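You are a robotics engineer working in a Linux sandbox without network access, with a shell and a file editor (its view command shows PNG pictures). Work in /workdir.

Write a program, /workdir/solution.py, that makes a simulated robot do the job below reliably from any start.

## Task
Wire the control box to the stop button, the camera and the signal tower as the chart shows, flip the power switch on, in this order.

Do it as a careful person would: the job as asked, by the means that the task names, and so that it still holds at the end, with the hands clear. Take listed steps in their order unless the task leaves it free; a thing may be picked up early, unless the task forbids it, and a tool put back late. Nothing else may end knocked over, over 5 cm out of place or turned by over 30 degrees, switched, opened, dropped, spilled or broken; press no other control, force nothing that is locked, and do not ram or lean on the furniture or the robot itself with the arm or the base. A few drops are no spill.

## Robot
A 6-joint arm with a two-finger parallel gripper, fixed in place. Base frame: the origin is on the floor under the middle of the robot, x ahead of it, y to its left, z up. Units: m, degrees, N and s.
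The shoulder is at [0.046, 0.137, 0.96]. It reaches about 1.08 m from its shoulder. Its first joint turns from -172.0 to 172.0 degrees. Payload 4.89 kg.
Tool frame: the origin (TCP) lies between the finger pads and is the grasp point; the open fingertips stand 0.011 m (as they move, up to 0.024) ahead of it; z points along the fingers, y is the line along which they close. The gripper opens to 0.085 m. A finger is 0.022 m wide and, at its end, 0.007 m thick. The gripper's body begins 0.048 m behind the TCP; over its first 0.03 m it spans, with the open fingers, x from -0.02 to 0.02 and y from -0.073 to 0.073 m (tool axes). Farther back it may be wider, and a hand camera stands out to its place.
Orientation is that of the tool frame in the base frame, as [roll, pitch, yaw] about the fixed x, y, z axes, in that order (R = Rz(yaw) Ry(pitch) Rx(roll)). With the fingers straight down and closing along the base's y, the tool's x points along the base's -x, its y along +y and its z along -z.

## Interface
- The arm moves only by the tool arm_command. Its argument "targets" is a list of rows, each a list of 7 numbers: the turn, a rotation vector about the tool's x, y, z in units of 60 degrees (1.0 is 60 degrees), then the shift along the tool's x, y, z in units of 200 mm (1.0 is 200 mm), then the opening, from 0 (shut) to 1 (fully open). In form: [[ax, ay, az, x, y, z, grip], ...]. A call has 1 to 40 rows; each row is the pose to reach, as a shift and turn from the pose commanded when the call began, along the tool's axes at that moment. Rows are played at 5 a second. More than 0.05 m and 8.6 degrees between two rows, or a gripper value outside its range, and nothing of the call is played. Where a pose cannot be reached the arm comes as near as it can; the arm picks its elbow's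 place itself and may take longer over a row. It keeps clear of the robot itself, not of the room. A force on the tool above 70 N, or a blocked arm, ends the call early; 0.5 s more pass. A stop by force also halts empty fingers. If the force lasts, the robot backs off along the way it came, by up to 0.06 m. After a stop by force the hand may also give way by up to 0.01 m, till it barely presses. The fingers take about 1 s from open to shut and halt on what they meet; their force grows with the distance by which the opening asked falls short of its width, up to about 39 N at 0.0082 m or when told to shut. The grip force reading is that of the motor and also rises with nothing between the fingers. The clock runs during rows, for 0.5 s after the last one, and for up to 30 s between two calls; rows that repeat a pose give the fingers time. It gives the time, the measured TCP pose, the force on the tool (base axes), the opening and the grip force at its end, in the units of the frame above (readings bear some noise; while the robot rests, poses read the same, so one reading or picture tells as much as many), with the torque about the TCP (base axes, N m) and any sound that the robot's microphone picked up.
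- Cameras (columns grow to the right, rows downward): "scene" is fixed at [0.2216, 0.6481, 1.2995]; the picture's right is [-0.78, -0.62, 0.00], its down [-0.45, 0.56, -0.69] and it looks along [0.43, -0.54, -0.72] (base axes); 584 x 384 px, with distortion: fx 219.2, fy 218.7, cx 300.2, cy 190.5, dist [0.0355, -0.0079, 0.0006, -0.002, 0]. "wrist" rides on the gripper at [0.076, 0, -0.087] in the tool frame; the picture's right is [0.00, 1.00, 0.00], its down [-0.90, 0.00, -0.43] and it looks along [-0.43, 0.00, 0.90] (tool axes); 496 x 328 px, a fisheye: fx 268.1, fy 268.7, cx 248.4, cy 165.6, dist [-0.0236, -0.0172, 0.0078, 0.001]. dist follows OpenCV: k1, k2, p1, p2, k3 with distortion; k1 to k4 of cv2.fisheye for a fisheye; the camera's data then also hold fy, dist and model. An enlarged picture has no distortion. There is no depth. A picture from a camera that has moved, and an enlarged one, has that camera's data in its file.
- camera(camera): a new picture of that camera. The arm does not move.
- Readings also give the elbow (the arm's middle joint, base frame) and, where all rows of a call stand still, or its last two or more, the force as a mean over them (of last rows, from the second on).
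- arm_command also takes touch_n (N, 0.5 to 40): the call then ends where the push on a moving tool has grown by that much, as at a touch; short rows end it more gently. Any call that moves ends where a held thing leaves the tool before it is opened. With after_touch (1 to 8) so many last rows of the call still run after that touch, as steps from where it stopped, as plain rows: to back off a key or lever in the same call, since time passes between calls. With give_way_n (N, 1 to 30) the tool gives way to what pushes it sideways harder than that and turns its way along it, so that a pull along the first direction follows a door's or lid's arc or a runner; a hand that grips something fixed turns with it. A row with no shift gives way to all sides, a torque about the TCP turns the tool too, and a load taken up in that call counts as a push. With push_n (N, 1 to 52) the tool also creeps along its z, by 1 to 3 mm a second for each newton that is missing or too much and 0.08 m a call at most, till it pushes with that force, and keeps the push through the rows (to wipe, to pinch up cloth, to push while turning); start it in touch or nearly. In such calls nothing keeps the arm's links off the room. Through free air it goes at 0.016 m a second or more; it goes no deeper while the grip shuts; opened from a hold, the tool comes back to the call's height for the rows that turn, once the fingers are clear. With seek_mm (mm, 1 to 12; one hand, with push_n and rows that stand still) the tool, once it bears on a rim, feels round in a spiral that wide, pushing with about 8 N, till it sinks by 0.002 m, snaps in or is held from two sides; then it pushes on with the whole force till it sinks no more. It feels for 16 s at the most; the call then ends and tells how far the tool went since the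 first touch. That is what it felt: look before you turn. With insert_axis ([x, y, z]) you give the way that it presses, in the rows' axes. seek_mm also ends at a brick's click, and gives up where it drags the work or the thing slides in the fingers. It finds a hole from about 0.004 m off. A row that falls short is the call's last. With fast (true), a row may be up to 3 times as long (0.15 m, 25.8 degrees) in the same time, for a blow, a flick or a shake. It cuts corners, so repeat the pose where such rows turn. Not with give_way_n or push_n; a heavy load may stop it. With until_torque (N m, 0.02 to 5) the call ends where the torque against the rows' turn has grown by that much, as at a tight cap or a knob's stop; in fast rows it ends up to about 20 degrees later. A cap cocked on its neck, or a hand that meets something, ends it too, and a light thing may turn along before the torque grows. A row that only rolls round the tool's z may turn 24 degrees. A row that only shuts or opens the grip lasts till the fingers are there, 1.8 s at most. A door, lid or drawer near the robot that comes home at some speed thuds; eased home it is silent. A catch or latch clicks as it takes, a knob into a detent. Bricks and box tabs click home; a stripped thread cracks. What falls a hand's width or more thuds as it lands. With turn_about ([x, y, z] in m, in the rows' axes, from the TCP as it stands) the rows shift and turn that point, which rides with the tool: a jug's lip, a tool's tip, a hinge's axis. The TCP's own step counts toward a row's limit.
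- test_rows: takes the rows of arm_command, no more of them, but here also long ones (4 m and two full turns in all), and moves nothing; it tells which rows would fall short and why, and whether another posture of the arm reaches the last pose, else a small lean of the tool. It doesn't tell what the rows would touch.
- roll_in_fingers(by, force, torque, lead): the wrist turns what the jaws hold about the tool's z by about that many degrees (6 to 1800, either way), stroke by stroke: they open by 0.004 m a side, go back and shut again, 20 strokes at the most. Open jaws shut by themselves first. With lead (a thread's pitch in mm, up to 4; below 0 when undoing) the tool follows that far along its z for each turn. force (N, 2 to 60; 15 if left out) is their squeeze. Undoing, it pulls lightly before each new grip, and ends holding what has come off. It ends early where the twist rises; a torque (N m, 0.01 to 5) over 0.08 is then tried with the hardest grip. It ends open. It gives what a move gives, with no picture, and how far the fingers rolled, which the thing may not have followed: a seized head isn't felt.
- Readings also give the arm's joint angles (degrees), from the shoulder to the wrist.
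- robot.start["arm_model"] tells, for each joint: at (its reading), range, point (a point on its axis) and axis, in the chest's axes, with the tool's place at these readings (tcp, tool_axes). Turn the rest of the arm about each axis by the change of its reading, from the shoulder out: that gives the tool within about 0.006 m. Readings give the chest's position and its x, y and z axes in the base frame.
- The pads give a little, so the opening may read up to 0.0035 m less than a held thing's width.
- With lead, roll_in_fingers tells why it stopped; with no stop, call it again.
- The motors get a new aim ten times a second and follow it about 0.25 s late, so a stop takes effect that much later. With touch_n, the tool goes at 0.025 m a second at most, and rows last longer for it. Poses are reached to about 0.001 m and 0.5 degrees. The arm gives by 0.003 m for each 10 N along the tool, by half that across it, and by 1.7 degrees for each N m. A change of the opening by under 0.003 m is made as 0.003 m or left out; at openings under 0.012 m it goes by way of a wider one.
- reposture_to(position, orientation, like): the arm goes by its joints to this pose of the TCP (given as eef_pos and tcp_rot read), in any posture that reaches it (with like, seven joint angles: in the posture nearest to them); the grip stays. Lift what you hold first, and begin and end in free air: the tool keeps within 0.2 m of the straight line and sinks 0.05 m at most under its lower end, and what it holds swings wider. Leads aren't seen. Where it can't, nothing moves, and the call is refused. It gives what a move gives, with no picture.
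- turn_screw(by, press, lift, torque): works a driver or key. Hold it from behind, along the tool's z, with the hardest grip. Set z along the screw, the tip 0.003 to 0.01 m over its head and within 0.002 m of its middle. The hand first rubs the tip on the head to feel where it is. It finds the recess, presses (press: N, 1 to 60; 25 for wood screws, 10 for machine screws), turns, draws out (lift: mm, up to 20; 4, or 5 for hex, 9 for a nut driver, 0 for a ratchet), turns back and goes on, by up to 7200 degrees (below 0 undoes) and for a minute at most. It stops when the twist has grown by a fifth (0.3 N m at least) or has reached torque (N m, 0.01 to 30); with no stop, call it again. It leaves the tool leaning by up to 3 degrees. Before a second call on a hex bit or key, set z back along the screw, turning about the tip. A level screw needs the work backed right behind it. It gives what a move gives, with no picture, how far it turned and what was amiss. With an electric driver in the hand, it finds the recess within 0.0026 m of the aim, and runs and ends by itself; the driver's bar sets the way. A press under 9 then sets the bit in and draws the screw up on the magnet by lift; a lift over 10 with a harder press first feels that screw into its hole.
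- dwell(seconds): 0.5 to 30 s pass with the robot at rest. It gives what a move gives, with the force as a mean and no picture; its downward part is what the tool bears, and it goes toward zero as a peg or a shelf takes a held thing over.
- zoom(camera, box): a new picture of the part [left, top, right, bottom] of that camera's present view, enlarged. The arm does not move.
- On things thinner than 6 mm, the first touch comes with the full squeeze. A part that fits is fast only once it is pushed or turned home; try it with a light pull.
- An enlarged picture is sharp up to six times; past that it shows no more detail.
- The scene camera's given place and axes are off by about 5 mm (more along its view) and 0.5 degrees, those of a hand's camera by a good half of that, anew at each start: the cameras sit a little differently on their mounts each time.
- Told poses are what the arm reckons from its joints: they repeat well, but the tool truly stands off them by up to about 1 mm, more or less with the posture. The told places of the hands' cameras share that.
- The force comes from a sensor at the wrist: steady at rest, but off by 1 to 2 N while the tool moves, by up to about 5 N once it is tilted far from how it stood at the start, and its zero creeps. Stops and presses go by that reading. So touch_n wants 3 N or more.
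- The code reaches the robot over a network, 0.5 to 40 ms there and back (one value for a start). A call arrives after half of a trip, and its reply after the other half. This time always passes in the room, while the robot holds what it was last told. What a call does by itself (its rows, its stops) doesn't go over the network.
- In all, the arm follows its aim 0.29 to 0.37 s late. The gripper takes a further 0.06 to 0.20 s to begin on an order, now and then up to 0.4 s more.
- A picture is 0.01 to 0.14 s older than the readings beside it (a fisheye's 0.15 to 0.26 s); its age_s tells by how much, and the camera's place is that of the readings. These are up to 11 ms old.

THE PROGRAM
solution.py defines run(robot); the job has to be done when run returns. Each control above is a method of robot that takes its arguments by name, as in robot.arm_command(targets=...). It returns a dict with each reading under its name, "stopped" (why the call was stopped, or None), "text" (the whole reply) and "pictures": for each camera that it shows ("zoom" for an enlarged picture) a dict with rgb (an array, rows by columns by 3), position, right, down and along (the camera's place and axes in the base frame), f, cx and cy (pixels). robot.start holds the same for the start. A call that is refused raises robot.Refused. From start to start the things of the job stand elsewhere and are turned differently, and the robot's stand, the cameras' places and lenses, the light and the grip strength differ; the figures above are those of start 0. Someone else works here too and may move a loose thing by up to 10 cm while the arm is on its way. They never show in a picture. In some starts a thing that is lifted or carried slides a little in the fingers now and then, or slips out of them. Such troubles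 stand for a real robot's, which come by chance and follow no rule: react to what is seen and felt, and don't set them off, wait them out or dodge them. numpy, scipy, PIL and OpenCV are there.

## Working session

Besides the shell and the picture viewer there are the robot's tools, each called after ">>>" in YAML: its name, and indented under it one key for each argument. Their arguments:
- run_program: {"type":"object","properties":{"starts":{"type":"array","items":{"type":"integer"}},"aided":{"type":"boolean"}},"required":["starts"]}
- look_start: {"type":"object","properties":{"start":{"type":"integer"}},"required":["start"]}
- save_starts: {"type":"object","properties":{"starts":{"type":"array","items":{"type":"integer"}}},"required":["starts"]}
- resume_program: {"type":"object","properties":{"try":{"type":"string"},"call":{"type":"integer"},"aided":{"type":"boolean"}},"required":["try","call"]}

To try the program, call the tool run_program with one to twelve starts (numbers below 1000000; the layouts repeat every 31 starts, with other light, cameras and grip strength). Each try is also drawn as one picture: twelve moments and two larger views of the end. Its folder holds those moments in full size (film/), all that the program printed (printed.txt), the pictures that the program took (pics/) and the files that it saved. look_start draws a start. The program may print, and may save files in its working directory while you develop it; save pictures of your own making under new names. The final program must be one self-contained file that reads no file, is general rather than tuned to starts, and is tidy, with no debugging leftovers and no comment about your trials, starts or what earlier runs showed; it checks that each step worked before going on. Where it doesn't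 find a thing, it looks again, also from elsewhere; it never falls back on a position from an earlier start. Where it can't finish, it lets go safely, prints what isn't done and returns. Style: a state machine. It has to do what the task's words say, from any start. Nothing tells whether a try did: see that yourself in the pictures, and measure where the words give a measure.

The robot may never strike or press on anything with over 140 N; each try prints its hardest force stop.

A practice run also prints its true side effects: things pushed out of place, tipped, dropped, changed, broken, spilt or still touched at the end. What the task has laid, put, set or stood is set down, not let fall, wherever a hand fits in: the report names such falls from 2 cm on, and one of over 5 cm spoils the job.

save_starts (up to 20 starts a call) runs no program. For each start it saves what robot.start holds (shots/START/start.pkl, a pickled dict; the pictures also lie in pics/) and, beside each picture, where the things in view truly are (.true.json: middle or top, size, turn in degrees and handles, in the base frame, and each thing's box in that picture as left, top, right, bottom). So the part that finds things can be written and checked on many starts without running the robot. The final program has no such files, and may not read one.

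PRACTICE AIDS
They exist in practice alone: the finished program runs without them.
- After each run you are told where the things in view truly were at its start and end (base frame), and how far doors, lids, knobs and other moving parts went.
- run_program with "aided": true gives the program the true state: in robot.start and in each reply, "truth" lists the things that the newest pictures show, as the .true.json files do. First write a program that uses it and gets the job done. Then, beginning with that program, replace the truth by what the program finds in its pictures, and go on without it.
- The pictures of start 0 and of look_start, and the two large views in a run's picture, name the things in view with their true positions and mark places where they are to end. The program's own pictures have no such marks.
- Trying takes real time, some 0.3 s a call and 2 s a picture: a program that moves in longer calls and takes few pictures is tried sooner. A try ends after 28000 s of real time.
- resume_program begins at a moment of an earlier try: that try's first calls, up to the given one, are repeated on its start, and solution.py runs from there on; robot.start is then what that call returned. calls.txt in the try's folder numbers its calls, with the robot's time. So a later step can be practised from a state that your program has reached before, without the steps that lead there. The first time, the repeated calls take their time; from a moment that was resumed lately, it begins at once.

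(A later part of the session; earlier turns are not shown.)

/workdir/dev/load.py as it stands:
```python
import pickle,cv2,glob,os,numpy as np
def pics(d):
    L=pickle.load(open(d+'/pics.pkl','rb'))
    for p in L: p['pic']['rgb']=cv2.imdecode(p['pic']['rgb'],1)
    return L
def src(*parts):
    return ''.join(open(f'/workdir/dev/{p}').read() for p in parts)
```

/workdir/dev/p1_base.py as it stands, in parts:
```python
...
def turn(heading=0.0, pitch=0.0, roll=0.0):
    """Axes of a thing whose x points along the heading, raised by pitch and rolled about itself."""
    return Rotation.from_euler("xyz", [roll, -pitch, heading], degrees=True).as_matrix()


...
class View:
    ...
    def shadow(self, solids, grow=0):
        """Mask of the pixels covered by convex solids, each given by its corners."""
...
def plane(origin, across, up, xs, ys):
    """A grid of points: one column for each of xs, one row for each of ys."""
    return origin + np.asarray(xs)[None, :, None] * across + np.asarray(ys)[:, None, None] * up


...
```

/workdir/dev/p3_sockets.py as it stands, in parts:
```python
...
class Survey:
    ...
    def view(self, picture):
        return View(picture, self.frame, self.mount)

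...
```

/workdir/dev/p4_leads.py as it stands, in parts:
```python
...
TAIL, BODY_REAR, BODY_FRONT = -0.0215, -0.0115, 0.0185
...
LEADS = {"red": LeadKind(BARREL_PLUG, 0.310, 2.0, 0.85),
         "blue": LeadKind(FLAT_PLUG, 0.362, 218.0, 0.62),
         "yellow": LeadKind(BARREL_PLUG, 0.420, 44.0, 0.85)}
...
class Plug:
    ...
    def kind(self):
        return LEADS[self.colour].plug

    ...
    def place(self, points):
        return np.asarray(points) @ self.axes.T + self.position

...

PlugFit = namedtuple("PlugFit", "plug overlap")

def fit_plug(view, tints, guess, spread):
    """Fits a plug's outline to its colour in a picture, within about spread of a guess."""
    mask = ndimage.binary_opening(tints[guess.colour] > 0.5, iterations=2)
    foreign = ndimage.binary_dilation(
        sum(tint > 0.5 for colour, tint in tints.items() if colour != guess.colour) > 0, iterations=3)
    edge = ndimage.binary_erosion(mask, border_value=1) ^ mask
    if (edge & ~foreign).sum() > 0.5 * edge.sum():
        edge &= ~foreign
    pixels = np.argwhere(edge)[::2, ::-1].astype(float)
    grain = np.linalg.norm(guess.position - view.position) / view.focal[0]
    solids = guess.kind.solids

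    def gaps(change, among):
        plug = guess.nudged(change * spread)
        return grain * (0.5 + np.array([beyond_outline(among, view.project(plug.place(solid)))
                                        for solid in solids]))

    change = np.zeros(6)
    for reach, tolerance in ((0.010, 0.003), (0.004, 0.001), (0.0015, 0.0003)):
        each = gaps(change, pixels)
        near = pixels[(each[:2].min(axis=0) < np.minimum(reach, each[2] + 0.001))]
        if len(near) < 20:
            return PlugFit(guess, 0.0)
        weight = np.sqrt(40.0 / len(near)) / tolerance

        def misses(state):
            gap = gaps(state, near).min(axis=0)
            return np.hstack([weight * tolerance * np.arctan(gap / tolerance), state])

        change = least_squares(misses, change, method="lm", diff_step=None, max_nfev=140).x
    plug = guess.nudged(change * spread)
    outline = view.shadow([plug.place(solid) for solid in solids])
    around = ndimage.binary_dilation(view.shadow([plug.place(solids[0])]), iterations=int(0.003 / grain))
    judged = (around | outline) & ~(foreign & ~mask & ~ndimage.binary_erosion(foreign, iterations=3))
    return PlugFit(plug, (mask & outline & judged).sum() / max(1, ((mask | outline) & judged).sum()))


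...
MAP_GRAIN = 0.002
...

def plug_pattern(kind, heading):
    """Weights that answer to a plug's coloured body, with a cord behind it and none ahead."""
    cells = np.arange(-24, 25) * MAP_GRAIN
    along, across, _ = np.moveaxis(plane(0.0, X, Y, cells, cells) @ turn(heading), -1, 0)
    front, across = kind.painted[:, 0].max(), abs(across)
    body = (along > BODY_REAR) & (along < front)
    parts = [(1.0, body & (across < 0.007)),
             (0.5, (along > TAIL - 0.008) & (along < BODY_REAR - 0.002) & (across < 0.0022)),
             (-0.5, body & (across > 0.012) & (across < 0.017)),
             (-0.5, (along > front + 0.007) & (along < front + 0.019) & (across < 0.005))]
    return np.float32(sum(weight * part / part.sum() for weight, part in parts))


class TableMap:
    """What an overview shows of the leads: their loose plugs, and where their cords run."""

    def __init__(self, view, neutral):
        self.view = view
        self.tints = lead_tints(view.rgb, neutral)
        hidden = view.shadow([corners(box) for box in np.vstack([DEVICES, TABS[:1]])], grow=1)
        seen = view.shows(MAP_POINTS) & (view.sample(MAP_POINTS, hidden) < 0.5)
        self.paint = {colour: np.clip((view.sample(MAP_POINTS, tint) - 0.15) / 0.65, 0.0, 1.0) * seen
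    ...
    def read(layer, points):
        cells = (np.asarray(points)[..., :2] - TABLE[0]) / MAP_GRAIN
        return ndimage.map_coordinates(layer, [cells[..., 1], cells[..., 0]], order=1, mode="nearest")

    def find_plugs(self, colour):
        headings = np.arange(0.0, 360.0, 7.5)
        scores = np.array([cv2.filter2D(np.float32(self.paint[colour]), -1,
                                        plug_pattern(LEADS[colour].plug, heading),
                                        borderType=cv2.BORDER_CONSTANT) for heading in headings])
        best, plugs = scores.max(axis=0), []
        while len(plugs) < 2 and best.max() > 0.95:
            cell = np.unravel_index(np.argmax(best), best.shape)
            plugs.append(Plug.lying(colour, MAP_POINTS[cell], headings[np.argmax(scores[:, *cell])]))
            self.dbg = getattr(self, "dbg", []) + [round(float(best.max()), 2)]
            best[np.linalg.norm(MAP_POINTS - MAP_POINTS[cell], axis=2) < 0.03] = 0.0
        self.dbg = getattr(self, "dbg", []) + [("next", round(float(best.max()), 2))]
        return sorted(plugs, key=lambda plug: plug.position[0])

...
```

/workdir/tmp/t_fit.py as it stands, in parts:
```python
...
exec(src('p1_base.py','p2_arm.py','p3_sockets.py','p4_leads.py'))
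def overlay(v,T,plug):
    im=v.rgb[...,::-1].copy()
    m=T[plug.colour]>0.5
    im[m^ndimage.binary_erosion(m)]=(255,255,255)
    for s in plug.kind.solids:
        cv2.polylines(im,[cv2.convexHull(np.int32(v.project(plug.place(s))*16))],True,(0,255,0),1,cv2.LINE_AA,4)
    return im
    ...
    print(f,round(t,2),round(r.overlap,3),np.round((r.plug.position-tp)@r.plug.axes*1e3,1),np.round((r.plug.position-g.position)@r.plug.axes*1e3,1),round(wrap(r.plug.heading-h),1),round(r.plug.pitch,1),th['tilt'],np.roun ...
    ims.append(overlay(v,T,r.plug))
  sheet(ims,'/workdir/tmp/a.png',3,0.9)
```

View /workdir/tmp/a.png

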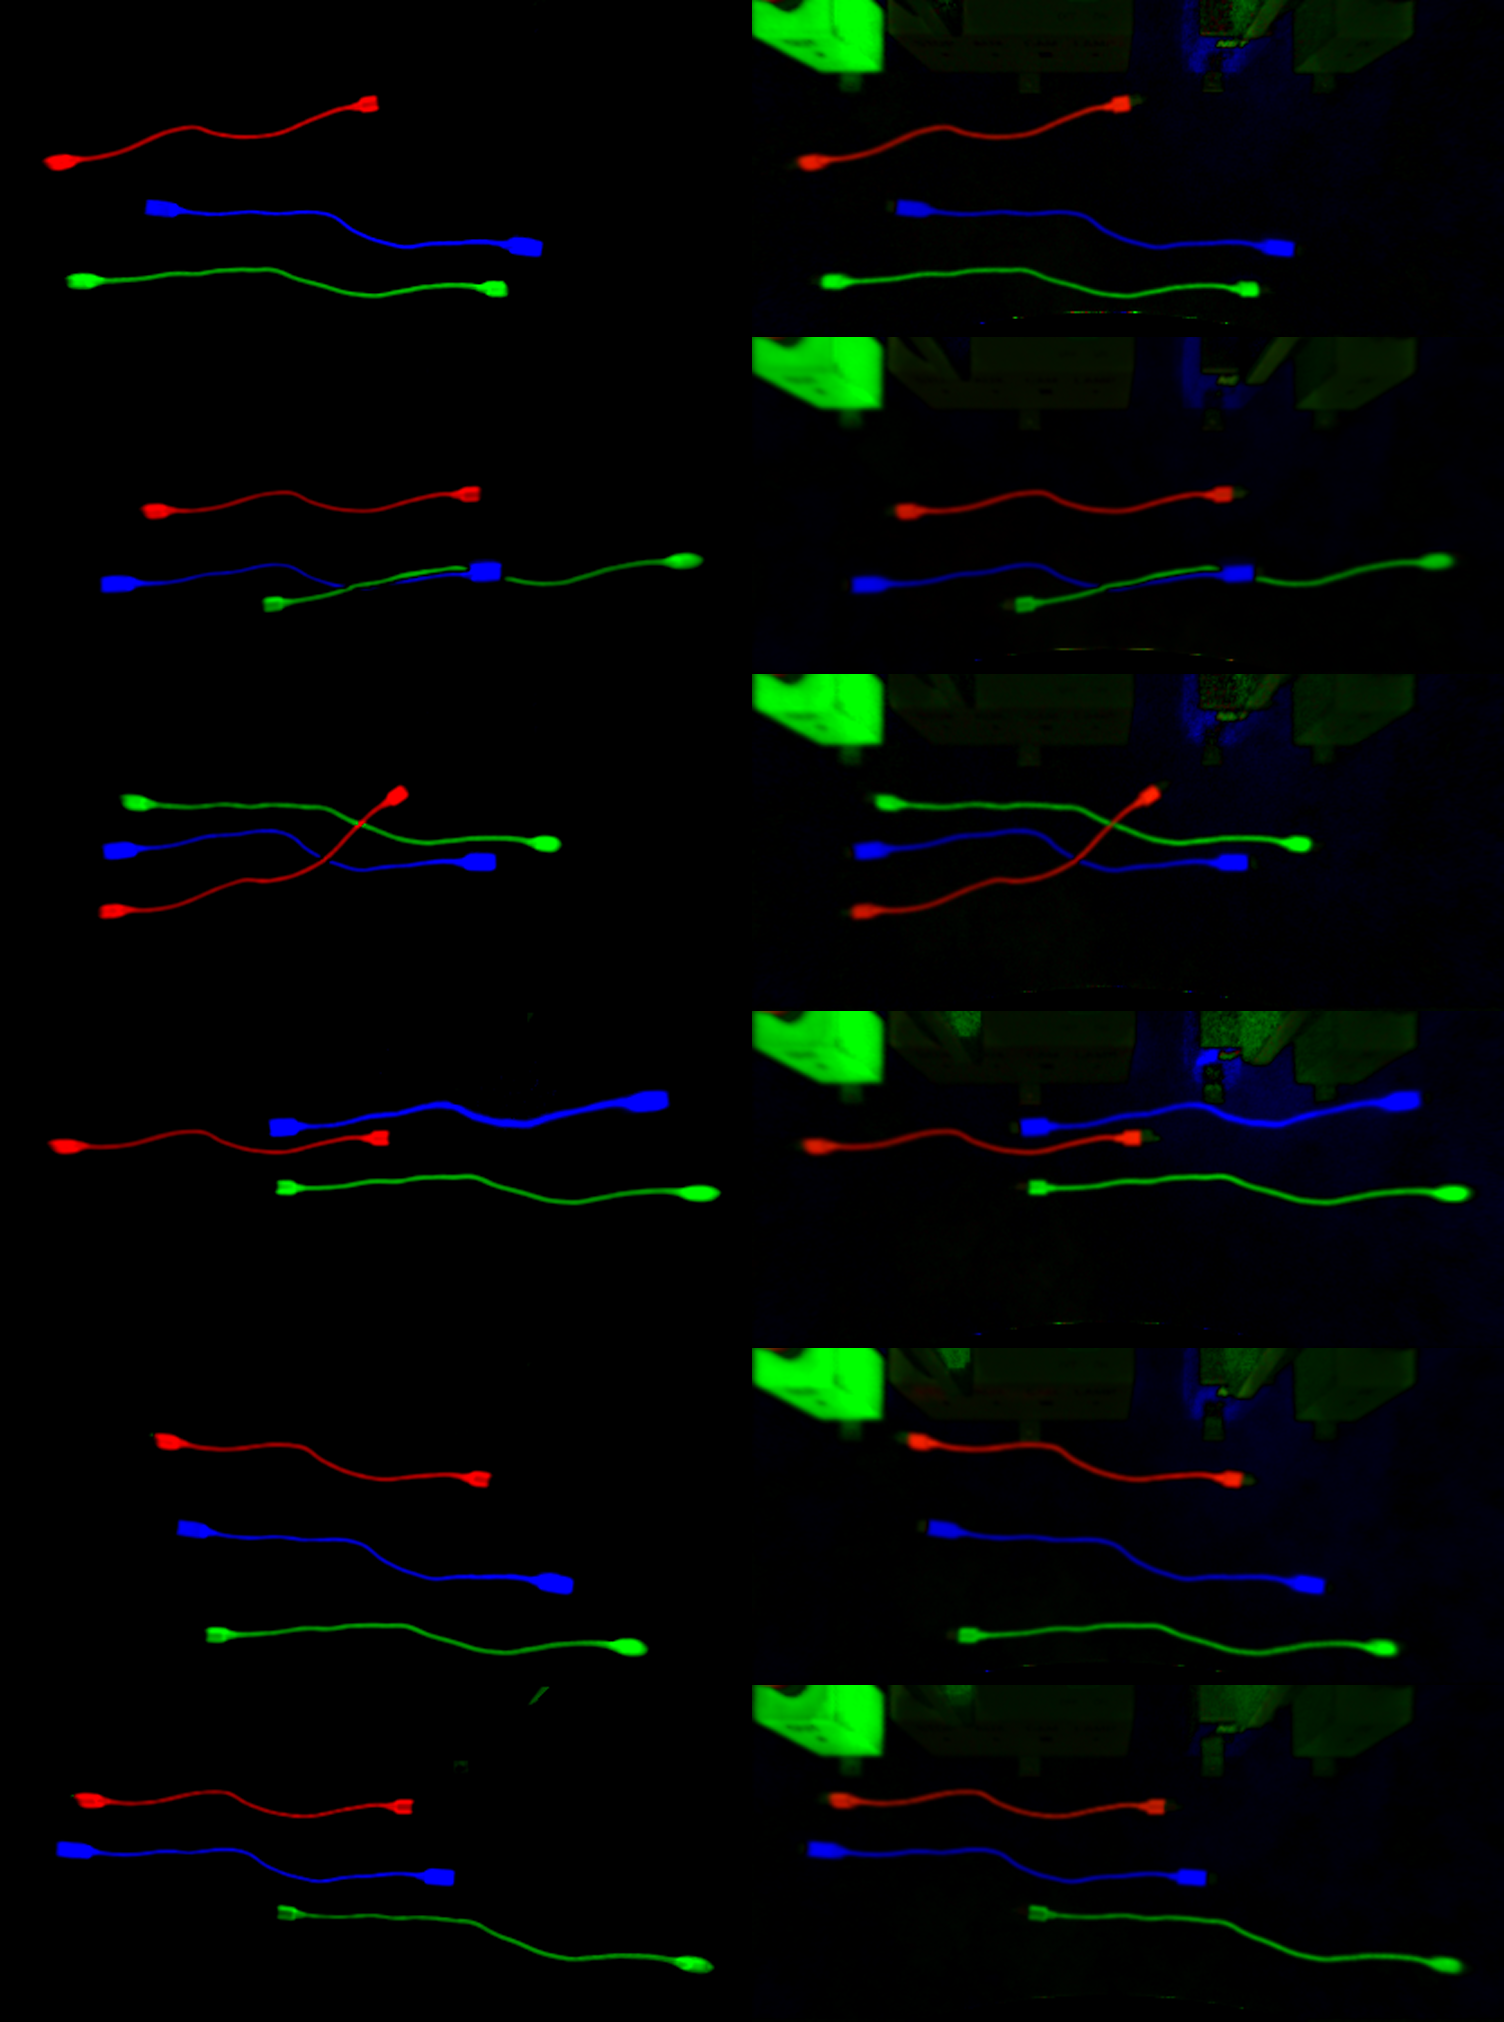

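```bash
cd /workdir && python3 - <<'E'
s=open('dev/p4_leads.py').read()
a=s.index('def plug_pattern');b=s.index('class TableMap')
s=s[:a]+'''def plug_scores(paint, kind, heading):
    """High where a map shows a plug's body with this heading: a cord behind it and none ahead."""
    cells = np.arange(-24, 25) * MAP_GRAIN
    along, across, _ = np.moveaxis(plane(0.0, X, Y, cells, cells) @ turn(heading), -1, 0)
    front = kind.painted[:, 0].max()
    body = (along > BODY_REAR) & (along < front)

    def weighed(*parts):
        weights = sum(weight * part / part.sum() for weight, part in parts)
        return cv2.filter2D(np.float32(paint), -1, np.float32(weights), borderType=cv2.BORDER_CONSTANT)

    sides = [weighed((1.0, body & (abs(across - middle) < 0.0022))) for middle in (-0.0045, 0.0045)]
    return np.minimum(*sides) + weighed(
        (0.4, (along > TAIL - 0.014) & (along < BODY_REAR - 0.003) & (abs(across) < 0.0022)),
        (-0.4, body & (abs(abs(across) - 0.013) < 0.003)),
        (-0.4, (along > front + 0.003) & (along < front + 0.024) & (abs(across) < 0.006)))


'''+s[b:]
s=s.replace('''        scores = np.array([cv2.filter2D(np.float32(self.paint[colour]), -1,
                                        plug_pattern(LEADS[colour].plug, heading),
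                                        borderType=cv2.BORDER_CONSTANT) for heading in headings])''','''        scores = np.array([plug_scores(self.paint[colour], LEADS[colour].plug, heading)
                           for heading in headings])''')
s=s.replace("best.max() > 0.95","best.max() > 0.7").replace("axis=2) < 0.03]","axis=2) < 0.04]")
s=s.replace('''    mask = ndimage.binary_opening(tints[guess.colour] > 0.5, iterations=2)
''','''    grain = np.linalg.norm(guess.position - view.position) / view.focal[0]
    solids = guess.kind.solids
    mask, value = tints[guess.colour] > 0.5, cv2.blur(view.rgb, (3, 3)).max(axis=2)
    sample = value[mask & view.shadow([guess.place(solids[0])], grow=int(0.004 / grain))]
    if not len(sample):
        return PlugFit(guess, 0.0)
    mask &= value > 0.33 * np.percentile(sample, 70)
    mask = ndimage.binary_opening(ndimage.binary_fill_holes(mask), iterations=2)
''').replace('''    grain = np.linalg.norm(guess.position - view.position) / view.focal[0]
    solids = guess.kind.solids

    def gaps''','''
    def gaps''').replace("PlugFit(plug, (mask & outline & judged).sum() / max(1, ((mask | outline) & judged).sum()))","PlugFit(plug, (mask & outline & judged).sum() / max(1, ((mask | outline) & judged).sum()), mask)").replace('"plug overlap")','"plug overlap mask", defaults=[None])')
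open('dev/p4_leads.py','w').write(s)
s=open('tmp/t_fit.py').read()
s=s.replace("def overlay(v,T,plug):","def overlay(v,r):\n    plug=r.plug").replace("m=T[plug.colour]>0.5","m=r.mask if r.mask is not None else np.zeros(im.shape[:2],bool)").replace("overlay(v,T,r.plug)","overlay(v,r)")
open('tmp/t_fit.py','w').write(s)
E
python3 tmp/t_map.py | cut -c1-200; python3 tmp/t_fit.py
```

```text
11_start14 1.21 [1.3, 1.26, ('next', 0.51), 1.34, 1.3, ('next', 0.6), 1.12, 1.03, ('next', 0.38)] [(6, -5), (3, 2), (4, -4), (3, 3), (2, 1), (5, 1)] [310, 310, 365, 365, 420, 420]
11_start25 1.19 [1.26, 1.17, ('next', 0.46), 1.3, 1.19, ('next', 0.78), 1.26, 1.11, ('next', 0.5)] [(6, -1), (0, -1), (3, -4), (7, -4), (2, 4), (11, -2)] [125, 120, 365, 365, 420, 420]
011_start4 1.17 [1.27, ('next', 0.64), 1.36, 1.33, ('next', 0.47), 1.04, 1.02, ('next', 0.48)] [(7, -5), (354, 165), (7, -2), (2, 2), (2, -2), (12, -167)] [310, 365, 365, 420, 20]
011_start5 1.19 [1.3, 1.26, ('next', 0.5), 1.3, ('next', 0.56), 1.14, ('next', 0.5)] [(5, 0), (2, 4), (400, -172), (2, 3), (4, 0), (463, 177)] [95, 310, 330, 410]
011_start6 1.2 [1.19, 1.14, ('next', 0.36), 1.31, 1.18, ('next', 0.49), 1.11, ('next', 0.69)] [(7, -2), (1, -2), (2, 0), (5, 0), (464, -175), (5, 4)] [310, 310, 365, 365, 420]
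011_start8 1.19 [1.12, 1.05, ('next', 0.34), 1.3, 0.92, ('next', 0.47), 1.03, ('next', 0.63)] [(6, 1), (1, -6), (2, -5), (5, 1), (463, 174), (3, -5)] [310, 310, 365, 365, 420]
12_start11 1.21 [1.25, 1.2, ('next', 0.37), 1.35, 1.28, ('next', 0.46), 1.28, 1.12, ('next', 0.4)] [(6, -3), (0, -3), (2, -1), (3, -1), (6, 1), (3, -6)] [310, 310, 365, 365, 420, 420]
12_start13 1.18 [1.05, 0.98, ('next', 0.34), 1.21, 1.19, ('next', 0.41), 0.91, 0.74, ('next', 0.36)] [(2, -3), (2, -3), (2, -2), (3, 3), (1, 1), (8, 1)] [310, 310, 235, 80, 205, 190]
12_start19 1.21 [1.21, 1.08, ('next', 0.37), 1.31, 1.27, ('next', 0.52), 1.24, 1.04, ('next', 0.4)] [(6, 2), (4, -4), (2, 0), (3, 0), (4, -1), (5, -1)] [310, 310, 365, 365, 420, 420]
12_start24 1.18 [1.2, 1.09, ('next', 0.39), 1.3, 1.23, ('next', 0.8), 1.22, 1.08, ('next', 0.57)] [(1, 0), (1, -3), (7, 3), (1, 1), (12, -6)] [310, 310, 365, 365, 420, 420]
012_start3 1.17 [1.2, 1.19, ('next', 0.36), 1.33, 1.16, ('next', 0.51), 1.26, 0.92, ('next', 0.47)] [(4, 0), (1, 0), (0, 1), (4, 1), (1, 1), (7, -5)] [310, 310, 365, 365, 420, 420]
012_start7 1.17 [1.11, 1.09, ('next', 0.35), 1.28, 1.27, ('next', 0.41), 0.95, ('next', 0.58)] [(6, -6), (3, 0), (5, -3), (2, -3), (467, 179), (8, 0)] [310, 310, 365, 365, 420]
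005_start0/rtop 0.08 0.974 [-0.5 -2.4  0.2] [ 3.7 -5.1  0.1] -0.1 0.8 90 0.2
005_start0/btop 0.07 0.969 [-2.5 -2.3 -2.2] [ 1.1 -5.8 -2. ] -0.4 -3.4 90 -0.2
005_start0/ytop 0.07 0.975 [-1.5 -2.4  1.4] [ 2.4 -5.5  1.3] -0.7 0.7 90 -0.8
005_start0/rside 0.07 0.946 [-1.2 -7.4 -1. ] [  3.  -10.1  -1.7] 0.4 1.3 90 -12.5
005_start0/bside 0.09 0.97 [-2.8 -6.6  0.7] [ 1.  -9.9  1. ] -3.5 -1.5 90 3.6
005_start0/yside 0.08 0.946 [-2.6 -8.7 -2.8] [  1.3 -11.7  -3.7] -1.5 0.8 90 -14.2
010_start0/frontzr 0.07 0.907 [ 5. -1.  0.] [ 3.9 -1.1 -0.6] 1.5 1.7 90 1.1
010_start0/frontzb 0.11 0.904 [ 4.8 -1.9 -0.3] [ 3.9 -0.8 -1.7] -0.1 -0.9 90 0.5
008_start0/frontzr 0.18 0.757 [-2.4  1.1  5.7] [10.2 -0.7  5.5] 10.0 -2.4 90 -1.1
```

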